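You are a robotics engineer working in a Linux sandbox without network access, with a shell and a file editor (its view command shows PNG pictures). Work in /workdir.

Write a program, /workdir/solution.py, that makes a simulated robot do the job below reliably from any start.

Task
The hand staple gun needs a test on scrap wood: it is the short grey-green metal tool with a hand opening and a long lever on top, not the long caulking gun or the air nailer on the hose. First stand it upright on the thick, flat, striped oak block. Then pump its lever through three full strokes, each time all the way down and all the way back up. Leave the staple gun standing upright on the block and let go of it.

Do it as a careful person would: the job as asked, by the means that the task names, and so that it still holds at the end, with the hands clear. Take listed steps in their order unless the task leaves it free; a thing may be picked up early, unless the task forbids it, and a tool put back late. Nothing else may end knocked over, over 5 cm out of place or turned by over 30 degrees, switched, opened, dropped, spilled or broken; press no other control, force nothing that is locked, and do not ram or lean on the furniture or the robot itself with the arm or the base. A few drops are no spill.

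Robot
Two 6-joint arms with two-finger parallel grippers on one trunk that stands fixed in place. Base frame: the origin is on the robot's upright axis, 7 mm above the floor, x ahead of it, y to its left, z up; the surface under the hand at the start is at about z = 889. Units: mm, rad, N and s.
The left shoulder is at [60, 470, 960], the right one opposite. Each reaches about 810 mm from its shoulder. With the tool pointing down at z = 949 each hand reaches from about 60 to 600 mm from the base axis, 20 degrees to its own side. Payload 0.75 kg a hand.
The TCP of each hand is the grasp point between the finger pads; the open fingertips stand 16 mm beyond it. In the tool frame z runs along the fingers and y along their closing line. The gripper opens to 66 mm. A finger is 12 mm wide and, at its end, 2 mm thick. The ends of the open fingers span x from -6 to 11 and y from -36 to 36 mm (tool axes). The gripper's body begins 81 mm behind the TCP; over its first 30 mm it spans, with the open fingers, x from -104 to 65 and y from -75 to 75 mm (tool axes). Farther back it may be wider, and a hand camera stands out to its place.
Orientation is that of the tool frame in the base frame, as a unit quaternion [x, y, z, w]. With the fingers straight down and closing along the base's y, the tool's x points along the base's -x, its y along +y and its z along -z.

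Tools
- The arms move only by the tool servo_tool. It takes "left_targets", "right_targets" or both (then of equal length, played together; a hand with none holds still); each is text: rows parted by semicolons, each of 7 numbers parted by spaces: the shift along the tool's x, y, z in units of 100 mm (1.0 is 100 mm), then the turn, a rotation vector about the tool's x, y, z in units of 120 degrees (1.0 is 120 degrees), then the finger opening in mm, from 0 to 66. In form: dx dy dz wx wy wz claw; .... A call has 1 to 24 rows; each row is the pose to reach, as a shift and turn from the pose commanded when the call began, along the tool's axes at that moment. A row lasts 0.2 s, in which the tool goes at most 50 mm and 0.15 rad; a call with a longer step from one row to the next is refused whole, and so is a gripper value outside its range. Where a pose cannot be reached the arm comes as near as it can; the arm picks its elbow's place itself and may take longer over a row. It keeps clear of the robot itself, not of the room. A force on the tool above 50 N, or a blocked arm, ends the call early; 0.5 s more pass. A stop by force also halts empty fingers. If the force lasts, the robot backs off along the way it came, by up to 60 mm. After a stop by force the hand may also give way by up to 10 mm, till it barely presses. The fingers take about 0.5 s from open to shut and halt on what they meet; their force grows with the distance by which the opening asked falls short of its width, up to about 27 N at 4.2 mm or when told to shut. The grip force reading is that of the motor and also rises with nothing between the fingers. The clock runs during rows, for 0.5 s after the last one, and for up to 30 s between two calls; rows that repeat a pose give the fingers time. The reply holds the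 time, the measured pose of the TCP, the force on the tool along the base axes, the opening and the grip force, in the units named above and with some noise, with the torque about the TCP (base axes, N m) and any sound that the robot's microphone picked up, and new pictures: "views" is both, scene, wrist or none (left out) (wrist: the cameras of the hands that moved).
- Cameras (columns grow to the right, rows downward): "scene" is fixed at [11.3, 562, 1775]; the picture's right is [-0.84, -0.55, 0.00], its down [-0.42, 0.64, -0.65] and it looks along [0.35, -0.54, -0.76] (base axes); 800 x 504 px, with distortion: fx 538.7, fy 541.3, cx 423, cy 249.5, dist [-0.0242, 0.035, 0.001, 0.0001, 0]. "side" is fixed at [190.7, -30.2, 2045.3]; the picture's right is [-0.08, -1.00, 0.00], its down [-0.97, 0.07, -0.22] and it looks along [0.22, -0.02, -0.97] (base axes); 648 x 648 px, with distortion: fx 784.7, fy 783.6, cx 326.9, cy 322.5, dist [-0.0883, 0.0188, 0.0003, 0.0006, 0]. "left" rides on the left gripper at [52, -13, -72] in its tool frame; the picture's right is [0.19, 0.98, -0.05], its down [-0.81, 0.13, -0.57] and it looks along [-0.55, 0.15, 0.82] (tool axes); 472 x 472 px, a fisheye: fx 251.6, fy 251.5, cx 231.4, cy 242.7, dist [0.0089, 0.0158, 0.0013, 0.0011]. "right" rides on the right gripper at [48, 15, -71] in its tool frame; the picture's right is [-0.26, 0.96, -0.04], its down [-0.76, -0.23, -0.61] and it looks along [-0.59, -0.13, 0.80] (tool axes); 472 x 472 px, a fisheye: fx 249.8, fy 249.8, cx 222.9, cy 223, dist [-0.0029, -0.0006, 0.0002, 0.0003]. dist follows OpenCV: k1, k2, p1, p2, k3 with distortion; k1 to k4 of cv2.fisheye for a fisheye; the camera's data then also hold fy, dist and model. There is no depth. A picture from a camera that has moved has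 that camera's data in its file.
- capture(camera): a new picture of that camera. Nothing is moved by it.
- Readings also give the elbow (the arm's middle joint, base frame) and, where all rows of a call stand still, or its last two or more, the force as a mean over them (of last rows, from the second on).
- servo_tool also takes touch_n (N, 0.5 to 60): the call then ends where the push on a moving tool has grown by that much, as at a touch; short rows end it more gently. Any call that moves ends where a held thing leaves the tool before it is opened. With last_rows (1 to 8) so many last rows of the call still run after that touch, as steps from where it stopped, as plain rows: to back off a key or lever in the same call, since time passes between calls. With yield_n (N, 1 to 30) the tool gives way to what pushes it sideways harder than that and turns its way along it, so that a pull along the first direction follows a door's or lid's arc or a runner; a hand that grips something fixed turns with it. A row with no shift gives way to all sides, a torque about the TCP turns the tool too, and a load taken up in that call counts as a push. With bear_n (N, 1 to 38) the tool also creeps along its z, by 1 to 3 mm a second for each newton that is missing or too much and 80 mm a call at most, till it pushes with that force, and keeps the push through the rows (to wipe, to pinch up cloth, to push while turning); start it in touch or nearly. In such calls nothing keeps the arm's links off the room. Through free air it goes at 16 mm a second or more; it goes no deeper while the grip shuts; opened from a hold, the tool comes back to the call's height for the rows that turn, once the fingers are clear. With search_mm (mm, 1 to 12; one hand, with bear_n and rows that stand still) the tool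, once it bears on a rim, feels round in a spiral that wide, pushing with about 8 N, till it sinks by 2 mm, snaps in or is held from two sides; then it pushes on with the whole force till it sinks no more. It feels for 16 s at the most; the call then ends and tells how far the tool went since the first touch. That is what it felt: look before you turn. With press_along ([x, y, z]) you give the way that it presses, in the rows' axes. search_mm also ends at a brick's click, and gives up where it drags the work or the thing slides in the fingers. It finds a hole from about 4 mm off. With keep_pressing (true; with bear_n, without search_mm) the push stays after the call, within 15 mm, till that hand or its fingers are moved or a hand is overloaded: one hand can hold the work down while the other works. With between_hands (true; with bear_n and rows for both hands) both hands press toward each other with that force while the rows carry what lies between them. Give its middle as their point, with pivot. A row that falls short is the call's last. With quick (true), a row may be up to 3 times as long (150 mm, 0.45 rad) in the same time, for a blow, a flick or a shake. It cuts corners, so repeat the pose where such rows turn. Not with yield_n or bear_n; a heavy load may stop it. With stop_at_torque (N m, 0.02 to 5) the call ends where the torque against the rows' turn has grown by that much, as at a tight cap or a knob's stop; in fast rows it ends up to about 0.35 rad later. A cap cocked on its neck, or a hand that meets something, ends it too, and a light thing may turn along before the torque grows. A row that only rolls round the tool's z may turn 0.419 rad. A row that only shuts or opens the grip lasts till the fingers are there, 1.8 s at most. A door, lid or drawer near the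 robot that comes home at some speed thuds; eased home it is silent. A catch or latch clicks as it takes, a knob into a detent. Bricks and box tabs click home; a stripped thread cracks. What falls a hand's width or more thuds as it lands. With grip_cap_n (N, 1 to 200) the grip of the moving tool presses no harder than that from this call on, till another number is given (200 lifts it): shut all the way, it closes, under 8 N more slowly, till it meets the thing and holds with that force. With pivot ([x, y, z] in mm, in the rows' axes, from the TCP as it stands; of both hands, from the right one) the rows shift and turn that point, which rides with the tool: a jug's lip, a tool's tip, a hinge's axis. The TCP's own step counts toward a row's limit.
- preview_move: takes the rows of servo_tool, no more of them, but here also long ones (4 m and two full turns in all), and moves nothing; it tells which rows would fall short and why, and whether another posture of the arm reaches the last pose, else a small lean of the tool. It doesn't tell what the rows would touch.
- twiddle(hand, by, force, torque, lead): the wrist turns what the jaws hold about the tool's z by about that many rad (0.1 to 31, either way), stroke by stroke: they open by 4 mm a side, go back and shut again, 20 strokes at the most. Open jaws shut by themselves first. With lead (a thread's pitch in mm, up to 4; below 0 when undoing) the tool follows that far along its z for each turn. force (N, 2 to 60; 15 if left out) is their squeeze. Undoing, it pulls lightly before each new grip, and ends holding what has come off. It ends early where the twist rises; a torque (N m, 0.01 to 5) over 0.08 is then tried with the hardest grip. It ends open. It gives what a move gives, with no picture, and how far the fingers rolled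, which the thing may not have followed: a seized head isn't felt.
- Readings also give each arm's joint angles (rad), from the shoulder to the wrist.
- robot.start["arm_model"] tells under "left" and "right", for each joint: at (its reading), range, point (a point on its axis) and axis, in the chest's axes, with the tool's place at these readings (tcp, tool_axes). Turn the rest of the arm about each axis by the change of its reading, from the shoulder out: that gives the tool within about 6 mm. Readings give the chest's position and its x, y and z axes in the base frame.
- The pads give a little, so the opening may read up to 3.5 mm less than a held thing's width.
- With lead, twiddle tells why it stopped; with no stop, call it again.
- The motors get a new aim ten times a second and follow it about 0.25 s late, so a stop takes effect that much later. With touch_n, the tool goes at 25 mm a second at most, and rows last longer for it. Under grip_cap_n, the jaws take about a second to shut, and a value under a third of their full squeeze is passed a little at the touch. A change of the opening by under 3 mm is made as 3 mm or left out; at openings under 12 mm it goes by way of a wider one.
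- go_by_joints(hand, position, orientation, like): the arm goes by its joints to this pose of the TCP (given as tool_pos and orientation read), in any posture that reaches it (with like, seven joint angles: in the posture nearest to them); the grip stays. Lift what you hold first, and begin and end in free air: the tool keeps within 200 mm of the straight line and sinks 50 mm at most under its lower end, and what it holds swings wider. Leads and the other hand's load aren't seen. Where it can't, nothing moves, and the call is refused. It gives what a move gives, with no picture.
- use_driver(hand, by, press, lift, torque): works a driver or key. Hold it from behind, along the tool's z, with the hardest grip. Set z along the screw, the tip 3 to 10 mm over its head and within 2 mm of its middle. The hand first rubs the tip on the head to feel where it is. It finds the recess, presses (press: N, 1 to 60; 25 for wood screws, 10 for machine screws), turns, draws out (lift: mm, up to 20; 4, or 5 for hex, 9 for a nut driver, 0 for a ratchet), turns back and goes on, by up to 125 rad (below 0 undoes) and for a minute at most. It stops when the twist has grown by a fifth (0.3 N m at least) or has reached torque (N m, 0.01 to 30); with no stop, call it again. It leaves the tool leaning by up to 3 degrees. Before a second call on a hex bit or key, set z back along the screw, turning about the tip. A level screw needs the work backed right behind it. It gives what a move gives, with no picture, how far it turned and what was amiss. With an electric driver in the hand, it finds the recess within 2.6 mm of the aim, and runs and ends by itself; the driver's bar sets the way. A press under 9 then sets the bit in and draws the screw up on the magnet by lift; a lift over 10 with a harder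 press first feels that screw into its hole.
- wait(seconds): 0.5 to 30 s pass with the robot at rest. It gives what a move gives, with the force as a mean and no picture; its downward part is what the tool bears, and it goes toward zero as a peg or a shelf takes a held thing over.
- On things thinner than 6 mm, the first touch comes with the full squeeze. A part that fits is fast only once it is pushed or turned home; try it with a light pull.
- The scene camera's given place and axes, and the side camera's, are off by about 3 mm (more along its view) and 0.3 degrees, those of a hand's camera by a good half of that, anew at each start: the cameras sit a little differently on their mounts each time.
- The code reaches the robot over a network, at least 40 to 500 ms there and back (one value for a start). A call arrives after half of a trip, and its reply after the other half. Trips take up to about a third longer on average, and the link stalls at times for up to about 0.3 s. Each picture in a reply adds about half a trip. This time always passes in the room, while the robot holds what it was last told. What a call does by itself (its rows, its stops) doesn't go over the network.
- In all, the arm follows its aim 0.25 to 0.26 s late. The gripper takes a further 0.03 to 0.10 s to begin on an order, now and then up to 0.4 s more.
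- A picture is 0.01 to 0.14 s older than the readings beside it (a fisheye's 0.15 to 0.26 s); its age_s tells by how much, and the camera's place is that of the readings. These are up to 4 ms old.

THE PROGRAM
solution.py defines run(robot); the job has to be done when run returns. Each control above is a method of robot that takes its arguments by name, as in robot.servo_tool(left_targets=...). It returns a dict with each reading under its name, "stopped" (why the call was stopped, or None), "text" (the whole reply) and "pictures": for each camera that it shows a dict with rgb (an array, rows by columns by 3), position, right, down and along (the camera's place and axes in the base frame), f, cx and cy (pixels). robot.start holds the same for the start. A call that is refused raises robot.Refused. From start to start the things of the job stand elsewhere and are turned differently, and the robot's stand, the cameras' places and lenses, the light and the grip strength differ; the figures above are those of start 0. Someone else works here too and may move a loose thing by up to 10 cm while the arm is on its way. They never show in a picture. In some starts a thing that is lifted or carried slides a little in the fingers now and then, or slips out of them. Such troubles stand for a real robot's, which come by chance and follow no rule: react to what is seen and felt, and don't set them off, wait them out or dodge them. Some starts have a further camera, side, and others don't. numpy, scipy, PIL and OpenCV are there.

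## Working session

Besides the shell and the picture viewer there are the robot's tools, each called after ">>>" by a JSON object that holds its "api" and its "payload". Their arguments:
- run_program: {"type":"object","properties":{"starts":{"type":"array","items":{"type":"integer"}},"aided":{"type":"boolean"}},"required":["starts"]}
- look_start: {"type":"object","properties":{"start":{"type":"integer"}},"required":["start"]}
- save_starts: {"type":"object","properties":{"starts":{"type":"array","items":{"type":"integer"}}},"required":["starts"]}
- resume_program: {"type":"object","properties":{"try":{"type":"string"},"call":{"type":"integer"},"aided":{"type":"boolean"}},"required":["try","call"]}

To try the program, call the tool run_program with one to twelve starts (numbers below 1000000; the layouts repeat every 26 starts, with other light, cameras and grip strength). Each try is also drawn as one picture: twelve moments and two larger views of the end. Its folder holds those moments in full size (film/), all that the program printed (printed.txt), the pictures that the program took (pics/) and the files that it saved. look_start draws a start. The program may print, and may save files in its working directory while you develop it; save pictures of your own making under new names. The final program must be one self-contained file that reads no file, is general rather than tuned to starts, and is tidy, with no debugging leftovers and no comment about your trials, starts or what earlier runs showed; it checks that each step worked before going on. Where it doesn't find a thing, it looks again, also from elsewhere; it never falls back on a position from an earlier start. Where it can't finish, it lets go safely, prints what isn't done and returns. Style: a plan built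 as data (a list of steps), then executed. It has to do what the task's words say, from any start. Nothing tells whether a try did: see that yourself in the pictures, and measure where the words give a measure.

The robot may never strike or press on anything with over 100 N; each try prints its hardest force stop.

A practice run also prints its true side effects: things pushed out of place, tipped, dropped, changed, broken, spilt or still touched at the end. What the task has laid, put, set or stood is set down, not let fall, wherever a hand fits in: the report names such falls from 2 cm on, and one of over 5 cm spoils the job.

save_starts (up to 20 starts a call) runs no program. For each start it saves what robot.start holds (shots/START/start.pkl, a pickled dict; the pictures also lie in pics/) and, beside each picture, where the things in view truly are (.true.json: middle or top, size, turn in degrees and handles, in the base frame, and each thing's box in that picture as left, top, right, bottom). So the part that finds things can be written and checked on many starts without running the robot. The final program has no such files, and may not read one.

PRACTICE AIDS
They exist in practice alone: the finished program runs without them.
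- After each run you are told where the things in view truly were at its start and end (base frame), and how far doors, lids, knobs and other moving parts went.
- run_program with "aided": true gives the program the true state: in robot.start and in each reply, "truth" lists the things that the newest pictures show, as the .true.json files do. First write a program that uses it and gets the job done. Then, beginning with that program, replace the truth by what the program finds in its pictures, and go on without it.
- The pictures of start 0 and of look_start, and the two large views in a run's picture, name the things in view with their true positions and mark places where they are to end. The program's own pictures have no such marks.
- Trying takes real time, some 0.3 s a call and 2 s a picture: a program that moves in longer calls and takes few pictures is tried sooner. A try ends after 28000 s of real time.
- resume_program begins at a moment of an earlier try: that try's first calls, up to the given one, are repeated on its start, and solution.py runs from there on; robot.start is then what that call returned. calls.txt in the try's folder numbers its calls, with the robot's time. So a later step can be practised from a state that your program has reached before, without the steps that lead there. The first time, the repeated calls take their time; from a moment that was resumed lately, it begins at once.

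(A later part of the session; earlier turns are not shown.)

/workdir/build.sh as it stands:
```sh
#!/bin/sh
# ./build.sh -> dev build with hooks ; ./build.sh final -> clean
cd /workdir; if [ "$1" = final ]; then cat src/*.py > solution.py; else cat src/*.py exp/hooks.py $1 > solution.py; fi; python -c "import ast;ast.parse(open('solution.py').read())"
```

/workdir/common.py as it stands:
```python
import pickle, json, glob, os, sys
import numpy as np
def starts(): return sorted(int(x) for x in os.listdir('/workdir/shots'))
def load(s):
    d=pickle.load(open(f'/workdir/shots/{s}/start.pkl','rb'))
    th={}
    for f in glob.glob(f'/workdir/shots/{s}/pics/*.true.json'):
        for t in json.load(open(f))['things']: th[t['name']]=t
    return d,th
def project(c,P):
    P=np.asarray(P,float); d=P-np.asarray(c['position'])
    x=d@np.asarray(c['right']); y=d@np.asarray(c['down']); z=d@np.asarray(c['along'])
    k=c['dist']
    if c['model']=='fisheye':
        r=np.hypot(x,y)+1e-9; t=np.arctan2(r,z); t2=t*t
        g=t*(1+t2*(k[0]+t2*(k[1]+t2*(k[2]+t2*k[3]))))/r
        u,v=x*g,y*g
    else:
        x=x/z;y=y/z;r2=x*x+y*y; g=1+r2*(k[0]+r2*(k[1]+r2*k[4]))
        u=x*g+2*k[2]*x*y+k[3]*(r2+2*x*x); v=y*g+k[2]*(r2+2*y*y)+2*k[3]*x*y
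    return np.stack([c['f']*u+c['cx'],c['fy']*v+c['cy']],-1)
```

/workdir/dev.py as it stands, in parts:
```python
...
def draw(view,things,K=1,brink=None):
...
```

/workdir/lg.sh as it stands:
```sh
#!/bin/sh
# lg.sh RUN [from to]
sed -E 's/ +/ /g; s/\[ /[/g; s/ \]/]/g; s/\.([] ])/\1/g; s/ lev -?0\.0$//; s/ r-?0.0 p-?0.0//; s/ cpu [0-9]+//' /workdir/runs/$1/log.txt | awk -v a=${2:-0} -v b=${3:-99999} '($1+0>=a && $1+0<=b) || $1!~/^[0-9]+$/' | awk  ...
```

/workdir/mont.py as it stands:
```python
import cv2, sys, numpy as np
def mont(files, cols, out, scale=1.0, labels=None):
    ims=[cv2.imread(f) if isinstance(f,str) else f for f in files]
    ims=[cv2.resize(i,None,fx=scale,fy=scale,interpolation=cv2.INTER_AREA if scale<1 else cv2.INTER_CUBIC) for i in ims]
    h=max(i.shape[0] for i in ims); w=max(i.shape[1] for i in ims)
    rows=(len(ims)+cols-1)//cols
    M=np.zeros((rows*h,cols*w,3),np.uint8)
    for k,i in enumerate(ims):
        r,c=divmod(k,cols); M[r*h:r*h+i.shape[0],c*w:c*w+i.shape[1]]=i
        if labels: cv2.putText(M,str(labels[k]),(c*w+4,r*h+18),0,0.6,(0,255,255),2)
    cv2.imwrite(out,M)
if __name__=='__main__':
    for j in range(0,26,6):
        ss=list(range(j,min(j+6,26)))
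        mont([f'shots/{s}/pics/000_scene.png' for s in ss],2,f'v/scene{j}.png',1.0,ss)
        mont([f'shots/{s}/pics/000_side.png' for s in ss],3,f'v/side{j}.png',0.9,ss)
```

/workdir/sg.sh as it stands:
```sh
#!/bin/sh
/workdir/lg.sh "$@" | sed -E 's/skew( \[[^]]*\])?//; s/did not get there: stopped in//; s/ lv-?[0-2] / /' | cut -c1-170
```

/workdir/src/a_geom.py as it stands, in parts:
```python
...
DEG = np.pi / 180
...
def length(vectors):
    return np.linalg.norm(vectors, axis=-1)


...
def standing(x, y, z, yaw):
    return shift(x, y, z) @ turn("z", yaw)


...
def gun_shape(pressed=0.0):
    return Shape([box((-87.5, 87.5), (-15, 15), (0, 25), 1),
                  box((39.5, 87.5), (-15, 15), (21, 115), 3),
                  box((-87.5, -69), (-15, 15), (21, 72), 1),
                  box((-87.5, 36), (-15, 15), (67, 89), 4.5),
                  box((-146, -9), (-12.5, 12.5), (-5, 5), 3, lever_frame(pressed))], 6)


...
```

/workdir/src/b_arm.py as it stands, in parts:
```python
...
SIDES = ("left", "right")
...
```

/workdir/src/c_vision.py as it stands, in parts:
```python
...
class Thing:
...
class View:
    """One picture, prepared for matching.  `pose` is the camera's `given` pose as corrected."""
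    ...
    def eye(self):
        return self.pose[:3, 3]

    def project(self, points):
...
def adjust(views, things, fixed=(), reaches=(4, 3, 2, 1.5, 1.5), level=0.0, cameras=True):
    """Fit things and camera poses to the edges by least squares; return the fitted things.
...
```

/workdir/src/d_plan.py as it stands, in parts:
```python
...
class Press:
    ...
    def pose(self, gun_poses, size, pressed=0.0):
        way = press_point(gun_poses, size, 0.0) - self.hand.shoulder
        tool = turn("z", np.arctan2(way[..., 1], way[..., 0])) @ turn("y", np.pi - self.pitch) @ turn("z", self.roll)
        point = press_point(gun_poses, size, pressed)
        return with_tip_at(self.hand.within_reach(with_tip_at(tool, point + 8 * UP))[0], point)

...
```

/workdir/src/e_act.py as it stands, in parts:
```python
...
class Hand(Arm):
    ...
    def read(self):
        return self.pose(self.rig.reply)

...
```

>>> {"api": "run_program", "payload": {"starts": [612,613,614,615,616,617,618,619,620,621,622,623]}}

```text
start 612: the program ran to its end; ended at 256 s after 236 calls; force stops 0; side effects: none; picture: runs/029_start612/film.png
truly, at the start (base frame, mm): staple gun middle [551.0, 302.0, 854.0], turned 52.0 degrees; oak worktop offcut middle [448.0, -43.0, 817.0], turned -66.0 degrees; staple gun lever middle [535.0, 281.0, 928.0], turned to -0.0 degrees (shut 0.0, open 24.0); nozzle cap middle [552.0, 445.0, 825.0], turned 6.0 degrees; plywood shelf middle [712.0, 252.0, 855.0], turned -87.0 degrees; nailer safety nose middle [633.0, -87.0, 828.0], slid to -0.0 (shut 0.0, open 8.0); caulking gun middle [581.0, 615.0, 819.0], turned 6.0 degrees
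truly, at the end (base frame, mm): staple gun middle [437.0, -42.0, 891.0], turned 115.0 degrees; oak worktop offcut middle [448.0, -43.0, 817.0], turned -65.0 degrees; staple gun lever middle [448.0, -66.0, 965.0], turned to -0.0 degrees (shut 0.0, open 24.0)
truly, parts that move: staple gun lever turns from 0 (shut) to 24 (open) degrees: -0 at the start, -0 to 24 on the way, -0 at the end; nailer safety nose slides from 0 (shut) to 8 (open) mm: -0 at the start, -0 to -0 on the way, -0 at the end; nailer magazine slides from 0 (shut) to 106 (open) mm: 0 at the start, 0 to 0 on the way, 0 at the end; nailer magazine catch slides from 0 (shut) to 3 (open) mm: -0 at the start, -0 to -0 on the way, -0 at the end; marking bench drawer slides from 0 (shut) to 308 (open) mm: 0 at the start, 0 to 0 on the way, 0 at the end; iron heat dial turns from 0 (shut) to 270 (open) degrees: 0 at the start, 0 to 0 on the way, 0 at the end; caulking gun trigger turns from 0 (shut) to 24 (open) degrees: -0 at the start, -0 to -0 on the way, -0 at the end; nailer trigger slides from 0 (shut) to 7 (open) mm: -0 at the start, -0 to -0 on the way, -0 at the end

start 613: the program ran to its end; ended at 259 s after 215 calls; force stops 0; side effects: none; picture: runs/029_start613/film.png
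truly, at the start (base frame, mm): 
truly, at the end (base frame, mm): staple gun middle [431.0, -438.0, 1073.0], turned 163.0 degrees; oak worktop offcut middle [440.0, -457.0, 992.0], turned 125.0 degrees; staple gun lever middle [459.0, -447.0, 1154.0], turned to -0.0 degrees (shut 0.0, open 24.0); caulking gun middle [556.0, 399.0, 994.0], turned 24.0 degrees; caulking gun rod middle [414.0, 605.0, 1000.0], slid to 0.0 (shut 0.0, open 143.0); caulking gun trigger middle [535.0, 509.0, 992.0], turned to -0.0 degrees (shut 0.0, open 24.0); nailer safety nose middle [620.0, -360.0, 1004.0], slid to -0.0 (shut 0.0, open 8.0)
truly, parts that move: staple gun lever turns from 0 (shut) to 24 (open) degrees: -0 at the start, -0 to 24 on the way, -0 at the end; caulking gun rod slides from 0 (shut) to 143 (open) mm: 0 at the start, 0 to 0 on the way, 0 at the end; caulking gun trigger turns from 0 (shut) to 24 (open) degrees: -0 at the start, -0 to -0 on the way, -0 at the end; nailer safety nose slides from 0 (shut) to 8 (open) mm: -0 at the start, -0 to -0 on the way, -0 at the end; marking bench drawer slides from 0 (shut) to 339 (open) mm: 0 at the start, 0 to 0 on the way, 0 at the end; nailer trigger slides from 0 (shut) to 7 (open) mm: -0 at the start, -0 to -0 on the way, -0 at the end; nailer magazine slides from 0 (shut) to 117 (open) mm: 0 at the start, 0 to 0 on the way, 0 at the end; nailer magazine catch slides from 0 (shut) to 3 (open) mm: -0 at the start, -0 to -0 on the way, -0 at the end

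start 614: the program ran to its end; ended at 302 s after 275 calls; force stops 0; side effects: none; picture: runs/029_start614/film.png
truly, at the start (base frame, mm): staple gun middle [483.0, 6.0, 1058.0], turned 44.0 degrees; oak worktop offcut middle [510.0, -358.0, 1017.0], turned 7.0 degrees; staple gun lever middle [462.0, -14.0, 1139.0], turned to -0.0 degrees (shut 0.0, open 24.0); caulking gun middle [649.0, 424.0, 1019.0], turned -1.0 degrees; caulking gun rod middle [605.0, 672.0, 1025.0], slid to 0.0 (shut 0.0, open 143.0); nozzle cap middle [595.0, 242.0, 1025.0], turned -1.0 degrees; caulking gun trigger middle [675.0, 534.0, 1016.0], turned to -0.0 degrees (shut 0.0, open 24.0); nailer safety nose middle [693.0, -335.0, 1029.0], slid to -0.0 (shut 0.0, open 9.0); tile wedge middle [468.0, 525.0, 756.0], turned -19.0 degrees; nailer magazine middle [732.0, -477.0, 1039.0], slid to 0.0 (shut 0.0, open 117.0); brad box middle [448.0, 621.0, 764.0], turned -92.0 degrees
truly, at the end (base frame, mm): staple gun middle [514.0, -386.0, 1098.0], turned -5.0 degrees; oak worktop offcut middle [510.0, -358.0, 1017.0], turned 7.0 degrees; staple gun lever middle [485.0, -384.0, 1180.0], turned to -0.0 degrees (shut 0.0, open 24.0); caulking gun middle [649.0, 424.0, 1019.0], turned -1.0 degrees; nozzle cap middle [595.0, 242.0, 1025.0], turned -1.0 degrees
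truly, parts that move: staple gun lever turns from 0 (shut) to 24 (open) degrees: -0 at the start, -0 to 24 on the way, -0 at the end; caulking gun rod slides from 0 (shut) to 143 (open) mm: 0 at the start, 0 to 0 on the way, 0 at the end; caulking gun trigger turns from 0 (shut) to 24 (open) degrees: -0 at the start, -0 to -0 on the way, -0 at the end; nailer safety nose slides from 0 (shut) to 9 (open) mm: -0 at the start, -0 to -0 on the way, -0 at the end; nailer magazine slides from 0 (shut) to 117 (open) mm: 0 at the start, 0 to 0 on the way, 0 at the end; marking bench drawer slides from 0 (shut) to 340 (open) mm: 0 at the start, 0 to 0 on the way, 0 at the end; nailer trigger slides from 0 (shut) to 7 (open) mm: -0 at the start, -0 to -0 on the way, -0 at the end; nailer magazine catch slides from 0 (shut) to 3 (open) mm: -0 at the start, -0 to -0 on the way, -0 at the end

start 615: the program ran to its end; ended at 312 s after 221 calls; force stops 0; side effects: none; picture: runs/029_start615/film.png
truly, at the start (base frame, mm): staple gun middle [505.0, 235.0, 834.0], turned -57.0 degrees; oak worktop offcut middle [501.0, -65.0, 798.0], turned -95.0 degrees; staple gun lever middle [491.0, 256.0, 904.0], turned to -0.0 degrees (shut 0.0, open 24.0); nailer safety nose middle [624.0, -133.0, 808.0], slid to -0.0 (shut 0.0, open 7.0); nozzle cap middle [633.0, 371.0, 805.0], turned 29.0 degrees
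truly, at the end (base frame, mm): staple gun middle [523.0, -51.0, 868.0], turned -61.0 degrees; oak worktop offcut middle [501.0, -65.0, 798.0], turned -95.0 degrees; staple gun lever middle [510.0, -29.0, 939.0], turned to -0.0 degrees (shut 0.0, open 24.0)
truly, parts that move: staple gun lever turns from 0 (shut) to 24 (open) degrees: -0 at the start, -0 to 24 on the way, -0 at the end; nailer safety nose slides from 0 (shut) to 7 (open) mm: -0 at the start, -0 to -0 on the way, -0 at the end; marking bench drawer slides from 0 (shut) to 294 (open) mm: 0 at the start, 0 to 0 on the way, 0 at the end; caulking gun trigger turns from 0 (shut) to 24 (open) degrees: -0 at the start, -0 to -0 on the way, -0 at the end; nailer trigger slides from 0 (shut) to 6 (open) mm: -0 at the start, -0 to -0 on the way, -0 at the end; nailer magazine slides from 0 (shut) to 101 (open) mm: 0 at the start, 0 to 0 on the way, 0 at the end; nailer magazine catch slides from 0 (shut) to 3 (open) mm: -0 at the start, -0 to -0 on the way, -0 at the end; air coupler collar slides from 0 (shut) to 6 (open) mm: -0 at the start, -0 to -0 on the way, -0 at the end

start 616: the program ran to its end; ended at 260 s after 269 calls; force stops 0; side effects: none; picture: runs/029_start616/film.png
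truly, at the start (base frame, mm): staple gun middle [536.0, 127.0, 1020.0], turned 130.0 degrees; oak worktop offcut middle [400.0, -225.0, 980.0], turned 54.0 degrees; staple gun lever middle [554.0, 105.0, 1099.0], turned to -0.0 degrees (shut 0.0, open 24.0); caulking gun middle [613.0, 489.0, 982.0], turned -7.0 degrees; nozzle cap middle [543.0, 318.0, 988.0], turned -7.0 degrees; nailer magazine middle [601.0, -406.0, 1001.0], slid to 0.0 (shut 0.0, open 114.0); nailer magazine catch middle [637.0, -475.0, 1001.0], slid to -0.0 (shut 0.0, open 3.0); nailer safety nose middle [577.0, -266.0, 991.0], slid to -0.0 (shut 0.0, open 8.0); caulking gun trigger middle [649.0, 593.0, 979.0], turned to -0.0 degrees (shut 0.0, open 24.0); caulking gun rod middle [595.0, 734.0, 987.0], slid to 0.0 (shut 0.0, open 140.0); air coupler collar middle [696.0, -498.0, 991.0], slid to -0.0 (shut 0.0, open 6.0); air hose coupler middle [695.0, -512.0, 991.0], turned 98.0 degrees; nailer trigger middle [676.0, -336.0, 991.0], slid to -0.0 (shut 0.0, open 7.0); brad nailer middle [669.0, -374.0, 991.0], turned 176.0 degrees; samples bench drawer middle [464.0, -519.0, 751.0], slid to 0.0 (shut 0.0, open 332.0)
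truly, at the end (base frame, mm): staple gun middle [399.0, -226.0, 1059.0], turned -160.0 degrees; oak worktop offcut middle [400.0, -224.0, 980.0], turned 54.0 degrees; staple gun lever middle [426.0, -217.0, 1138.0], turned to -0.0 degrees (shut 0.0, open 24.0); nozzle cap middle [543.0, 318.0, 988.0], turned -7.0 degrees; nailer magazine middle [601.0, -406.0, 1001.0], slid to 0.0 (shut 0.0, open 114.0); nailer safety nose middle [577.0, -266.0, 991.0], slid to -0.0 (shut 0.0, open 8.0); caulking gun middle [613.0, 489.0, 982.0], turned -7.0 degrees
truly, parts that move: staple gun lever turns from 0 (shut) to 24 (open) degrees: -0 at the start, -0 to 24 on the way, -0 at the end; nailer magazine slides from 0 (shut) to 114 (open) mm: 0 at the start, 0 to 0 on the way, 0 at the end; nailer magazine catch slides from 0 (shut) to 3 (open) mm: -0 at the start, -0 to -0 on the way, -0 at the end; nailer safety nose slides from 0 (shut) to 8 (open) mm: -0 at the start, -0 to -0 on the way, -0 at the end; caulking gun trigger turns from 0 (shut) to 24 (open) degrees: -0 at the start, -0 to -0 on the way, -0 at the end; caulking gun rod slides from 0 (shut) to 140 (open) mm: 0 at the start, 0 to 0 on the way, 0 at the end; air coupler collar slides from 0 (shut) to 6 (open) mm: -0 at the start, -0 to -0 on the way, -0 at the end; nailer trigger slides from 0 (shut) to 7 (open) mm: -0 at the start, -0 to -0 on the way, -0 at the end

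start 617: the program ran to its end; ended at 251 s after 239 calls; force stops 1, the hardest at 50 N; side effects: none; picture: runs/029_start617/film.png
truly, at the start (base frame, mm): staple gun middle [538.0, 74.0, 862.0], turned -11.0 degrees; oak worktop offcut middle [448.0, -239.0, 825.0], turned -105.0 degrees; staple gun lever middle [513.0, 79.0, 935.0], turned to -0.0 degrees (shut 0.0, open 24.0)
truly, at the end (base frame, mm): staple gun middle [451.0, -236.0, 898.0], turned 52.0 degrees; oak worktop offcut middle [448.0, -238.0, 825.0], turned -105.0 degrees; staple gun lever middle [435.0, -257.0, 971.0], turned to -0.0 degrees (shut 0.0, open 24.0)
truly, parts that move: staple gun lever turns from 0 (shut) to 24 (open) degrees: -0 at the start, -0 to 24 on the way, -0 at the end; nailer safety nose slides from 0 (shut) to 8 (open) mm: -0 at the start, -0 to -0 on the way, -0 at the end; marking bench drawer slides from 0 (shut) to 304 (open) mm: 0 at the start, 0 to 0 on the way, 0 at the end; nailer trigger slides from 0 (shut) to 7 (open) mm: -0 at the start, -0 to -0 on the way, -0 at the end; nailer magazine slides from 0 (shut) to 105 (open) mm: 0 at the start, 0 to 0 on the way, 0 at the end; nailer magazine catch slides from 0 (shut) to 3 (open) mm: -0 at the start, -0 to -0 on the way, -0 at the end; air coupler collar slides from 0 (shut) to 6 (open) mm: -0 at the start, -0 to -0 on the way, -0 at the end; samples bench drawer slides from 0 (shut) to 304 (open) mm: 0 at the start, 0 to 0 on the way, 0 at the end

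start 618: the program ran to its end; ended at 325 s after 295 calls; force stops 0; side effects: none; picture: runs/029_start618/film.png
truly, at the start (base frame, mm): staple gun middle [542.0, 221.0, 1054.0], turned 125.0 degrees; oak worktop offcut middle [470.0, -161.0, 1014.0], turned 98.0 degrees; staple gun lever middle [559.0, 197.0, 1136.0], turned to -0.0 degrees (shut 0.0, open 24.0); nozzle cap middle [552.0, 428.0, 1022.0], turned 10.0 degrees; caulking gun middle [569.0, 617.0, 1016.0], turned 10.0 degrees; caulking gun trigger middle [574.0, 730.0, 1013.0], turned to -0.0 degrees (shut 0.0, open 24.0); nailer magazine middle [664.0, -283.0, 1036.0], slid to 0.0 (shut 0.0, open 117.0); nailer magazine catch middle [708.0, -350.0, 1036.0], slid to -0.0 (shut 0.0, open 3.0); caulking gun rod middle [478.0, 852.0, 1021.0], slid to 0.0 (shut 0.0, open 144.0)
truly, at the end (base frame, mm): staple gun middle [473.0, -173.0, 1095.0], turned -120.0 degrees; oak worktop offcut middle [470.0, -161.0, 1014.0], turned 98.0 degrees; staple gun lever middle [488.0, -148.0, 1176.0], turned to -0.0 degrees (shut 0.0, open 24.0); nozzle cap middle [552.0, 428.0, 1022.0], turned 10.0 degrees; caulking gun middle [569.0, 617.0, 1016.0], turned 10.0 degrees
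truly, parts that move: staple gun lever turns from 0 (shut) to 24 (open) degrees: -0 at the start, -0 to 24 on the way, -0 at the end; caulking gun trigger turns from 0 (shut) to 24 (open) degrees: -0 at the start, -0 to -0 on the way, -0 at the end; nailer magazine slides from 0 (shut) to 117 (open) mm: 0 at the start, 0 to 0 on the way, 0 at the end; nailer magazine catch slides from 0 (shut) to 3 (open) mm: -0 at the start, -0 to -0 on the way, -0 at the end; caulking gun rod slides from 0 (shut) to 144 (open) mm: 0 at the start, 0 to 0 on the way, 0 at the end; nailer safety nose slides from 0 (shut) to 9 (open) mm: -0 at the start, -0 to -0 on the way, -0 at the end; marking bench drawer slides from 0 (shut) to 340 (open) mm: 0 at the start, 0 to 0 on the way, 0 at the end; nailer trigger slides from 0 (shut) to 7 (open) mm: -0 at the start, -0 to -0 on the way, -0 at the end

start 619: the program ran to its end; ended at 270 s after 262 calls; force stops 0; side effects: none; picture: runs/029_start619/film.png
truly, at the start (base frame, mm): staple gun middle [493.0, 253.0, 933.0], turned 2.0 degrees; oak worktop offcut middle [539.0, -41.0, 897.0], turned 88.0 degrees; staple gun lever middle [467.0, 252.0, 1006.0], turned to -0.0 degrees (shut 0.0, open 24.0); work light battery middle [-56.0, -674.0, 987.0], turned 140.0 degrees
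truly, at the end (base frame, mm): staple gun middle [512.0, -38.0, 969.0], turned 101.0 degrees; oak worktop offcut middle [539.0, -41.0, 897.0], turned 88.0 degrees; staple gun lever middle [517.0, -63.0, 1042.0], turned to -0.0 degrees (shut 0.0, open 24.0)
truly, parts that move: staple gun lever turns from 0 (shut) to 24 (open) degrees: -0 at the start, -0 to 24 on the way, -0 at the end; caulking gun rod slides from 0 (shut) to 128 (open) mm: 0 at the start, 0 to 0 on the way, 0 at the end; caulking gun trigger turns from 0 (shut) to 24 (open) degrees: -0 at the start, -0 to -0 on the way, -0 at the end; marking bench drawer slides from 0 (shut) to 303 (open) mm: 0 at the start, 0 to 0 on the way, 0 at the end; nailer safety nose slides from 0 (shut) to 8 (open) mm: -0 at the start, -0 to -0 on the way, -0 at the end; nailer trigger slides from 0 (shut) to 7 (open) mm: -0 at the start, -0 to -0 on the way, -0 at the end; nailer magazine slides from 0 (shut) to 104 (open) mm: 0 at the start, 0 to 0 on the way, 0 at the end; nailer magazine catch slides from 0 (shut) to 3 (open) mm: -0 at the start, -0 to -0 on the way, -0 at the end

start 620: the program ran to its end; ended at 435 s after 301 calls; force stops 0; side effects: none; picture: runs/029_start620/film.png
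truly, at the start (base frame, mm): staple gun middle [653.0, 114.0, 928.0], turned 78.0 degrees; oak worktop offcut middle [501.0, -238.0, 887.0], turned 98.0 degrees; staple gun lever middle [647.0, 85.0, 1009.0], turned to -0.0 degrees (shut 0.0, open 24.0); caulking gun rod middle [472.0, 657.0, 895.0], slid to 0.0 (shut 0.0, open 143.0); caulking gun middle [687.0, 529.0, 890.0], turned 48.0 degrees; caulking gun trigger middle [622.0, 620.0, 887.0], turned to -0.0 degrees (shut 0.0, open 24.0)
truly, at the end (base frame, mm): staple gun middle [507.0, -250.0, 968.0], turned 136.0 degrees; oak worktop offcut middle [501.0, -238.0, 887.0], turned 98.0 degrees; staple gun lever middle [527.0, -270.0, 1049.0], turned to -0.0 degrees (shut 0.0, open 24.0)
truly, parts that move: staple gun lever turns from 0 (shut) to 24 (open) degrees: -0 at the start, -0 to 24 on the way, -0 at the end; caulking gun rod slides from 0 (shut) to 143 (open) mm: 0 at the start, 0 to 0 on the way, 0 at the end; caulking gun trigger turns from 0 (shut) to 24 (open) degrees: -0 at the start, -0 to -0 on the way, -0 at the end; nailer safety nose slides from 0 (shut) to 8 (open) mm: -0 at the start, -0 to -0 on the way, -0 at the end; marking bench drawer slides from 0 (shut) to 338 (open) mm: 0 at the start, 0 to 0 on the way, 0 at the end; nailer magazine slides from 0 (shut) to 116 (open) mm: 0 at the start, 0 to 0 on the way, 0 at the end; nailer trigger slides from 0 (shut) to 7 (open) mm: -0 at the start, -0 to -0 on the way, -0 at the end; nailer magazine catch slides from 0 (shut) to 3 (open) mm: -0 at the start, -0 to -0 on the way, -0 at the end

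start 621: the program ran to its end; ended at 404 s after 273 calls; force stops 0; side effects: none; picture: runs/029_start621/film.png
truly, at the start (base frame, mm): staple gun middle [644.0, 231.0, 924.0], turned 92.0 degrees; oak worktop offcut middle [510.0, -197.0, 885.0], turned -92.0 degrees; staple gun lever middle [645.0, 202.0, 1004.0], turned to -0.0 degrees (shut 0.0, open 24.0)
truly, at the end (base frame, mm): staple gun middle [510.0, -209.0, 964.0], turned 126.0 degrees; oak worktop offcut middle [510.0, -197.0, 885.0], turned -92.0 degrees; staple gun lever middle [527.0, -232.0, 1043.0], turned to -0.0 degrees (shut 0.0, open 24.0)
truly, parts that move: staple gun lever turns from 0 (shut) to 24 (open) degrees: -0 at the start, -0 to 8.6 on the way, -0 at the end; caulking gun trigger turns from 0 (shut) to 24 (open) degrees: -0 at the start, -0 to -0 on the way, -0 at the end; marking bench drawer slides from 0 (shut) to 331 (open) mm: 0 at the start, 0 to 0 on the way, 0 at the end; iron heat dial turns from 0 (shut) to 270 (open) degrees: 0 at the start, 0 to 0 on the way, 0 at the end; nailer safety nose slides from 0 (shut) to 8 (open) mm: -0 at the start, -0 to -0 on the way, -0 at the end; nailer magazine slides from 0 (shut) to 114 (open) mm: 0 at the start, 0 to 0 on the way, 0 at the end; nailer magazine catch slides from 0 (shut) to 3 (open) mm: -0 at the start, -0 to -0 on the way, -0 at the end; nailer trigger slides from 0 (shut) to 7 (open) mm: -0 at the start, -0 to -0 on the way, -0 at the end

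start 622: the program ran to its end; ended at 206 s after 195 calls; force stops 0; side effects: none; picture: runs/029_start622/film.png
truly, at the start (base frame, mm): staple gun middle [406.0, 206.0, 976.0], turned -129.0 degrees; oak worktop offcut middle [381.0, -158.0, 935.0], turned 92.0 degrees; staple gun lever middle [424.0, 228.0, 1059.0], turned to -0.0 degrees (shut 0.0, open 24.0); nozzle cap middle [556.0, 451.0, 943.0], turned -9.0 degrees; nailer magazine middle [609.0, -297.0, 957.0], slid to 0.0 (shut 0.0, open 118.0); nailer magazine catch middle [644.0, -369.0, 957.0], slid to -0.0 (shut 0.0, open 3.0); caulking gun middle [636.0, 626.0, 937.0], turned -9.0 degrees
truly, at the end (base frame, mm): staple gun middle [375.0, -138.0, 1017.0], turned 131.0 degrees; oak worktop offcut middle [381.0, -158.0, 935.0], turned 92.0 degrees; staple gun lever middle [394.0, -161.0, 1100.0], turned to -0.0 degrees (shut 0.0, open 24.0); nozzle cap middle [556.0, 451.0, 943.0], turned -9.0 degrees
truly, parts that move: staple gun lever turns from 0 (shut) to 24 (open) degrees: -0 at the start, -0 to 24 on the way, -0 at the end; nailer magazine slides from 0 (shut) to 118 (open) mm: 0 at the start, 0 to 0 on the way, 0 at the end; nailer magazine catch slides from 0 (shut) to 3 (open) mm: -0 at the start, -0 to -0 on the way, -0 at the end; nailer safety nose slides from 0 (shut) to 9 (open) mm: -0 at the start, -0 to -0 on the way, -0 at the end; marking bench drawer slides from 0 (shut) to 345 (open) mm: 0 at the start, 0 to 0 on the way, 0 at the end; nailer trigger slides from 0 (shut) to 8 (open) mm: -0 at the start, -0 to -0 on the way, -0 at the end; air coupler collar slides from 0 (shut) to 6 (open) mm: -0 at the start, -0 to -0 on the way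, -0 at the end; samples bench drawer slides from 0 (shut) to 345 (open) mm: 0 at the start, 0 to 0 on the way, 0 at the end

start 623: the program ran to its end; ended at 378 s after 289 calls; force stops 0; side effects: none; picture: runs/029_start623/film.png
truly, at the start (base frame, mm): staple gun middle [499.0, 169.0, 923.0], turned -137.0 degrees; oak worktop offcut middle [477.0, -163.0, 883.0], turned 2.0 degrees; staple gun lever middle [520.0, 189.0, 1002.0], turned to -0.0 degrees (shut 0.0, open 24.0)
truly, at the end (base frame, mm): staple gun middle [483.0, -191.0, 962.0], turned -164.0 degrees; oak worktop offcut middle [478.0, -163.0, 883.0], turned 2.0 degrees; staple gun lever middle [510.0, -183.0, 1041.0], turned to -0.0 degrees (shut 0.0, open 24.0)
truly, parts that move: staple gun lever turns from 0 (shut) to 24 (open) degrees: -0 at the start, -0 to 24 on the way, -0 at the end; caulking gun rod slides from 0 (shut) to 139 (open) mm: 0 at the start, 0 to 0 on the way, 0 at the end; caulking gun trigger turns from 0 (shut) to 24 (open) degrees: -0 at the start, -0 to -0 on the way, -0 at the end; marking bench drawer slides from 0 (shut) to 331 (open) mm: 62.2 at the start, 62.2 to 62.2 on the way, 62.2 at the end; nailer safety nose slides from 0 (shut) to 8 (open) mm: -0 at the start, -0 to -0 on the way, -0 at the end; nailer magazine slides from 0 (shut) to 114 (open) mm: 0 at the start, 0 to 0 on the way, 0 at the end; nailer trigger slides from 0 (shut) to 7 (open) mm: -0 at the start, -0 to -0 on the way, -0 at the end; nailer magazine catch slides from 0 (shut) to 3 (open) mm: -0 at the start, -0 to -0 on the way, -0 at the end
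```

```bash
cd /workdir && cp solution.py old/solution_029.py; ls runs/029_start621 | head; tail -75 runs/029_start621/calls.txt | cut -c1-110 | head -50; ls runs/029_start621/pics | tail -60 | tr '\n' ' '
```

```text
calls.txt
film
film.png
pics
printed.txt
solution.py
199 306.6 s capture
200 311.0 s servo_tool
201 312.7 s servo_tool
202 314.1 s wait
203 314.6 s capture
204 315.2 s capture
205 316.0 s capture
206 316.6 s capture
207 319.0 s servo_tool
208 320.4 s servo_tool
209 321.9 s servo_tool
210 323.2 s servo_tool
211 324.6 s servo_tool
212 326.0 s servo_tool
213 327.3 s servo_tool
214 328.7 s servo_tool
215 330.1 s servo_tool
216 331.4 s servo_tool
217 332.8 s servo_tool
218 334.1 s servo_tool
219 335.4 s servo_tool
220 336.5 s servo_tool
221 337.6 s servo_tool
222 338.8 s servo_tool
223 340.2 s wait
224 340.7 s capture
225 341.4 s capture
226 342.1 s capture
227 342.6 s capture
228 347.0 s servo_tool
229 348.6 s servo_tool
230 350.1 s wait
231 350.7 s capture
232 351.3 s capture
233 351.9 s capture
234 352.8 s capture
235 355.1 s servo_tool
236 356.5 s servo_tool
237 357.9 s servo_tool
238 359.2 s servo_tool
239 360.6 s servo_tool
240 361.9 s servo_tool
241 363.4 s servo_tool
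242 364.7 s servo_tool
243 366.1 s servo_tool
244 367.4 s servo_tool
245 368.8 s servo_tool
246 370.2 s servo_tool
247 371.3 s servo_tool
248 372.5 s servo_tool
190_left.json 190_left.png 191_right.json 191_right.png 211_scene.json 211_scene.png 212_side.json 212_side.png 213_left.json 213_left.png 214_right.json 214_right.png 218_scene.json 218_scene.png 219_side.json 219_side.png 220_left.json 220_left.png 221_right.json 221_right.png 240_scene.json 240_scene.png 241_side.json 241_side.png 242_left.json 242_left.png 243_right.json 243_right.png 247_scene.json 247_scene.png 248_side.json 248_side.png 249_left.json 249_left.png 250_right.json 250_right.png 271_scene.json 271_scene.png 272_side.json 272_side.png 273_left.json 273_left.png 274_right.json 274_right.png 278_scene.json 278_scene.png 279_side.json 279_side.png 280_left.json 280_left.png 281_right.json 281_right.png 287_scene.json 287_scene.png 288_side.json 288_side.png 289_left.json 289_left.png 290_right.json 290_right.png 
```

```bash
cd /workdir && cat > strokes.py <<'E'
# python strokes.py RUN.. : the last looks (up, down, up, down, up, down, up, end) as seen by a far camera -> v/a.png
from dev import *
import json
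from PIL import Image
rows=[]
for arg in sys.argv[1:]:
  pat,_,force=arg.partition(':')
  for d in sorted(glob.glob('runs/'+pat)):
    P={c:sorted(glob.glob(f'{d}/pics/*_{c}.png'),key=lambda f:int(os.path.basename(f).split('_')[0]))[-8:] for c in ('scene','side','left','right')}
    def view(c,k):
        j=json.load(open(P[c][k][:-3]+'json')); j['rgb']=np.array(Image.open(P[c][k]).convert('RGB')); return View(c,j,[])
    own=max(SIDES,key=lambda c:length(view(c,5).eye-view(c,6).eye)); other=[s for s in SIDES if s!=own][0]
    v=view(own,5); c=v.eye+v.pose[:3,2]*95-[0,0,20]
    for cam in (force.split(',') if force else [other]):
        cam=other if cam=='o' else cam; ims=[]
        for k in range(8):
            v=view(cam,k); u,w=v.project(c).astype(int); R=int(v.picture['f']*135/length(c-v.eye))
            im=cv2.copyMakeBorder(v.picture['rgb'][...,::-1],*[300]*4,cv2.BORDER_CONSTANT)[w+300-R:w+300+R,u+300-R:u+300+R]
            ims.append(cv2.resize(im,(150,150),interpolation=cv2.INTER_CUBIC))
        row=np.hstack(ims); cv2.putText(row,d.split('start')[1],(2,14),0,0.5,(0,0,255),2); rows.append(row)
cv2.imwrite('v/a.png',np.vstack(rows))
E
python strokes.py 029_start621:o,scene,side
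```

```text
(no output)
```

View /workdir/v/a.png

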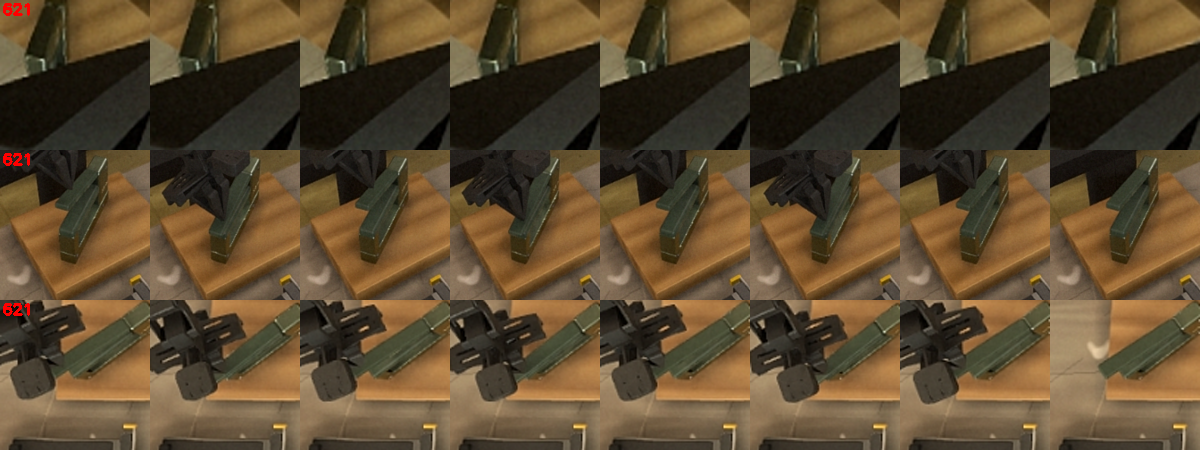

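```bash
cd /workdir && cat > t_ang.py <<'E'
# python t_ang.py RUN x y z yaw size : overlay of lever at 8.6 and 24 deg on the bottom looks
from dev import *
import json
from PIL import Image
d='runs/'+sys.argv[1]; x,y,z,yaw,s=map(float,sys.argv[2:7])
P={c:sorted(glob.glob(f'{d}/pics/*_{c}.png'),key=lambda f:int(os.path.basename(f).split('_')[0]))[-8:] for c in ('scene','side','left','right')}
def view(c,k):
    j=json.load(open(P[c][k][:-3]+'json')); j['rgb']=np.array(Image.open(P[c][k]).convert('RGB')); return View(c,j,[])
g=Thing(gun_shape(),'steel',standing(x,y,z-57.5*s,yaw*DEG),s)
V=[view(c,6) for c in ('scene','side')]; g,=adjust(V,[g])
print('hand camera heights',[round(view('right',k).eye[2]) for k in range(7)])
ims=[]
for k,a in ((6,None),(5,None),(5,8.6),(5,24)):
    v=view('scene',k); v.pose=V[0].pose; K=6; im=draw(v,[] if a is None else [replace(g,shape=gun_shape(a*DEG))],K); u,w=(v.project(g.middle+[0,0,25])*K).astype(int)
    ims.append(im[w-210:w+210,u-165:u+135])
cv2.imwrite('v/a.png',np.hstack(ims))
E
python t_ang.py 029_start621 510 -209 964 126 1.04
```

```text
hand camera heights [1141, 1068, 1146, 1068, 1144, 1068, 1145]
```

View /workdir/v/a.png

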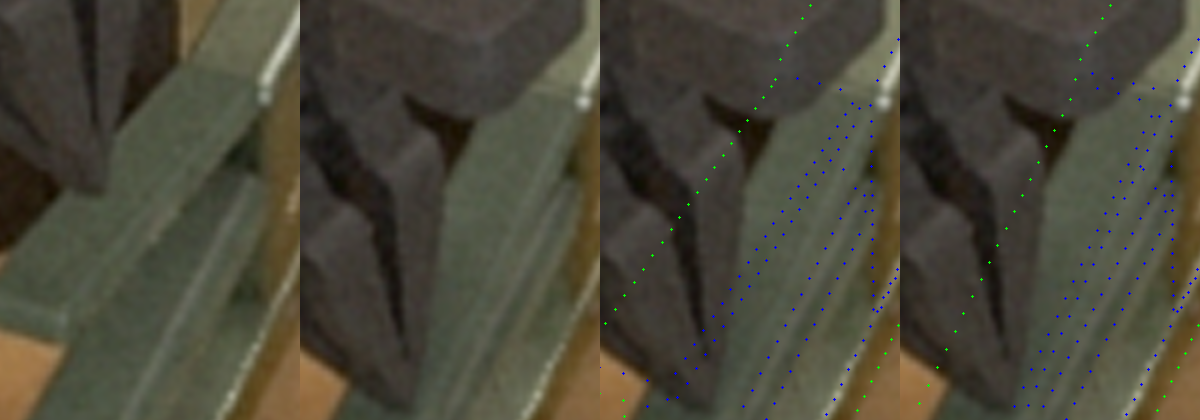

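```bash
cd /workdir && python - <<'E'
import re
s=open('strokes.py').read()
s=s.replace("(150,150)","(100,100)").replace("cv2.imwrite('v/a.png',np.vstack(rows))","rows+=[rows[0]*0]*(len(rows)%2); n=len(rows)//2; cv2.imwrite('v/a.png',np.hstack([np.vstack(rows[0::2]),np.vstack(rows[1::2])]))")
s=s.replace("    for cam in (force","    print(d[5:],np.diff([round(view(own,k).eye[2]) for k in range(7)]))\n    for cam in (force")
open('strokes.py','w').write(s)
E
python strokes.py '029_start61*:o,scene' '029_start62[023]:o,scene'
```

```text
029_start612 [-73  69 -68  78 -79  79]
029_start613 [-75  78 -77  73 -72  72]
029_start614 [-76  76 -76  78 -79  77]
029_start615 [-66  68 -69  71 -70  63]
029_start616 [-76  75 -76  75 -74  74]
029_start617 [-19 -63  62   0 -61  59]
029_start618 [-81  77 -76  76 -76  76]
029_start619 [-65  72 -72  72 -72  71]
029_start620 [-71  74 -74  70 -70  74]
029_start622 [-76  77 -76  76 -76  75]
029_start623 [-74  78 -79  83 -83  83]
```

View /workdir/v/a.png

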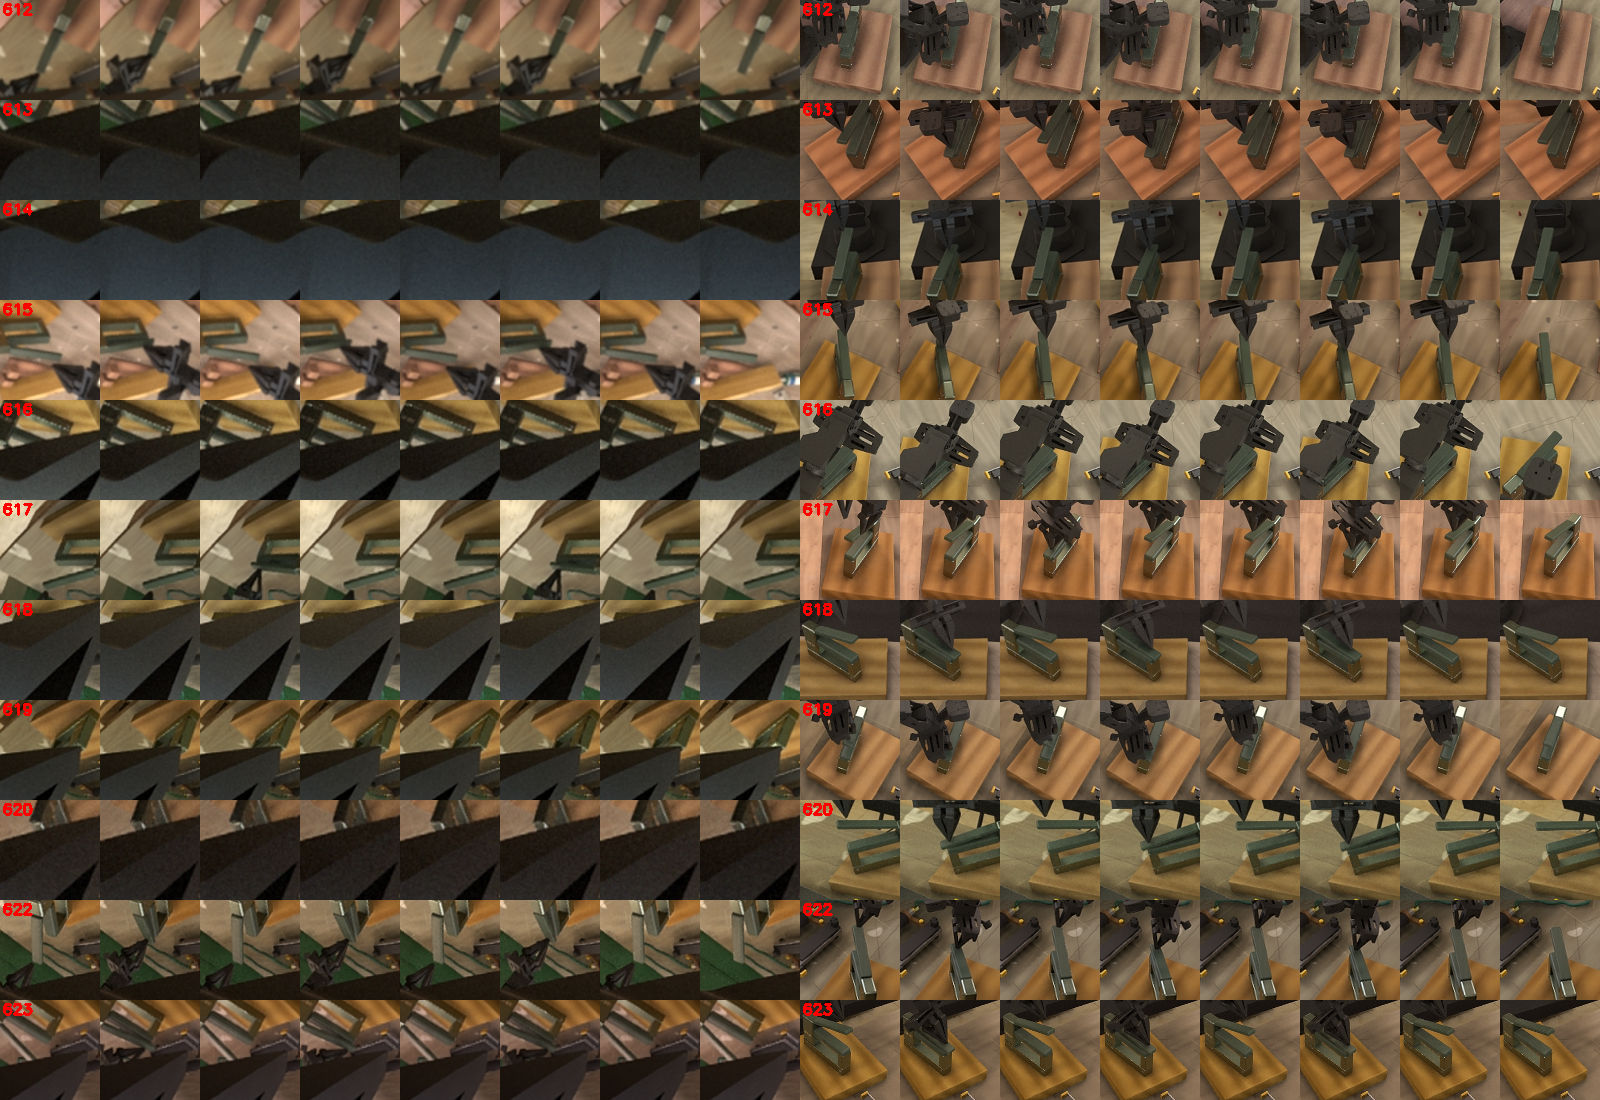

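```bash
cd /workdir; awk '{print $1,$4}' runs/029_start617/calls.txt | tail -105 | awk '{if($2!=p){printf "%s:%s ",$1,$2}; p=$2}'; echo; grep -v -E '^[0-9]+ [0-9.]+ s [a-z_]+$' runs/029_start617/calls.txt | head; cat runs/029_start617/printed.txt
```

```text
135:capture 139:servo_tool 140:wait 141:capture 145:servo_tool 146:wait 147:capture 151:servo_tool 153:wait 154:capture 158:servo_tool 160:wait 161:capture 165:servo_tool 177:wait 178:capture 182:servo_tool 184:wait 185:capture 189:servo_tool 203:wait 204:capture 208:servo_tool 219:wait 220:capture 224:servo_tool 226:wait 227:capture 231:servo_tool 234:go_by_joints 235:wait 236:capture 
```

```bash
cd /workdir && cat > exp/peek.py <<'E'
def run(robot):
    print(robot.start.get("stopped"), robot.start.get("heard"), robot.start.get("right_wrist_force"))
    for c in ("scene", "side"):
        print([t.get("now") for t in robot.capture(camera=c)["truth"] if t["name"] == "staple gun lever"])
E
cp exp/peek.py solution.py
```

```text
(no output)
```

>>> {"api": "resume_program", "payload": {"try": "029_start617", "call": 199, "aided": true}}

```text
start 617: the program ran to its end; ended at 218 s after 2 calls; force stops 0; side effects: stapler lever is still touched; picture: runs/030_start617/film.png
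truly, at the start (base frame, mm): staple gun middle [538.0, 74.0, 862.0], turned -11.0 degrees; oak worktop offcut middle [448.0, -239.0, 825.0], turned -105.0 degrees; staple gun lever middle [513.0, 79.0, 935.0], turned to -0.0 degrees (shut 0.0, open 24.0)
truly, at the end (base frame, mm): staple gun middle [450.0, -239.0, 898.0], turned 52.0 degrees; oak worktop offcut middle [448.0, -239.0, 825.0], turned -105.0 degrees; staple gun lever middle [432.0, -262.0, 940.0], turned to 24.0 degrees (shut 0.0, open 24.0); nailer safety nose middle [601.0, -210.0, 836.0], slid to -0.0 (shut 0.0, open 8.0); nailer magazine middle [620.0, -340.0, 845.0], slid to 0.0 (shut 0.0, open 105.0); nailer magazine catch middle [650.0, -404.0, 845.0], slid to -0.0 (shut 0.0, open 3.0); nailer trigger middle [690.0, -277.0, 836.0], slid to -0.0 (shut 0.0, open 7.0); brad nailer middle [683.0, -312.0, 836.0], turned 176.0 degrees; air coupler collar middle [704.0, -426.0, 836.0], slid to -0.0 (shut 0.0, open 6.0); air hose coupler middle [703.0, -439.0, 836.0], turned 98.0 degrees; samples bench drawer middle [491.0, -439.0, 630.0], slid to 0.0 (shut 0.0, open 304.0)
truly, parts that move: staple gun lever turns from 0 (shut) to 24 (open) degrees: -0 at the start, -0 to 24 on the way, 24 at the end; nailer safety nose slides from 0 (shut) to 8 (open) mm: -0 at the start, -0 to -0 on the way, -0 at the end; marking bench drawer slides from 0 (shut) to 304 (open) mm: 0 at the start, 0 to 0 on the way, 0 at the end; nailer trigger slides from 0 (shut) to 7 (open) mm: -0 at the start, -0 to -0 on the way, -0 at the end; nailer magazine slides from 0 (shut) to 105 (open) mm: 0 at the start, 0 to 0 on the way, 0 at the end; nailer magazine catch slides from 0 (shut) to 3 (open) mm: -0 at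 the start, -0 to -0 on the way, -0 at the end; air coupler collar slides from 0 (shut) to 6 (open) mm: -0 at the start, -0 to -0 on the way, -0 at the end; samples bench drawer slides from 0 (shut) to 304 (open) mm: 0 at the start, 0 to 0 on the way, 0 at the end
None None [-1.7, -3.3, 41.7]
[24.0]
[24.0]
```

```bash
cd /workdir && ./build.sh final && cmp solution.py old/solution_029.py && echo restored
```

```text
restored
```

```bash
cd /workdir; for d in runs/029_*; do echo -n "${d#runs/029_start}: "; awk '{print $4}' $d/calls.txt | uniq -c | awk '$2=="capture" && $1==2{n++} $2=="go_by_joints"{g++} END{print "surveys",n/2,"parks",g}'; done | tr '\n' ';'; echo; ./sg.sh 025_start373 | grep -n -E 'STEP (take|lift_over)|SETBACK' | cut -c1-110 | head -14
```

```text
612: surveys 1 parks 4;613: surveys 1 parks 3;614: surveys 1 parks 3;615: surveys 1 parks 3;616: surveys 1 parks 4;617: surveys 1 parks 4;618: surveys 1 parks 4;619: surveys 1 parks 4;620: surveys 1 parks 4;621: surveys 1 parks 4;622: surveys 1 parks 4;623: surveys 1 parks 4;
8:11 STEP take L x-76 p64 [699.9 219.3 972.3 -22.8]
37:56 STEP take R x67 p-68f [610.4 39.7 972.3 -84]
49:77 !! SETBACK in look the staple gun or the block is not where it was
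52:81 !! SETBACK in look the staple gun or the block is not where it was
58:87 !! SETBACK in look the staple gun or the block is not where it was
60:91 !! SETBACK in look the staple gun or the block is not where it was
66:97 !! SETBACK in look the staple gun or the block is not where it was
68:101 !! SETBACK in look the staple gun or the block is not where it was
74:107 !! SETBACK in look the staple gun or the block is not where it was
89:129 STEP take R x68 p-69f [668.6 48.5 972.3 -107.3]
101:148 !! SETBACK in slide there is no clear way for the staple gun
122:182 STEP take R x68 p-68f [674.7 45.8 972.3 -113.3]
149:225 STEP take R x19 p-72 [615.4 -21.6 972.3 -156]
161:245 STEP lift_over [689.3 -259 1012.9 154.2]
```

```bash
cd /workdir && ./build.sh
```

```text
(no output)
```

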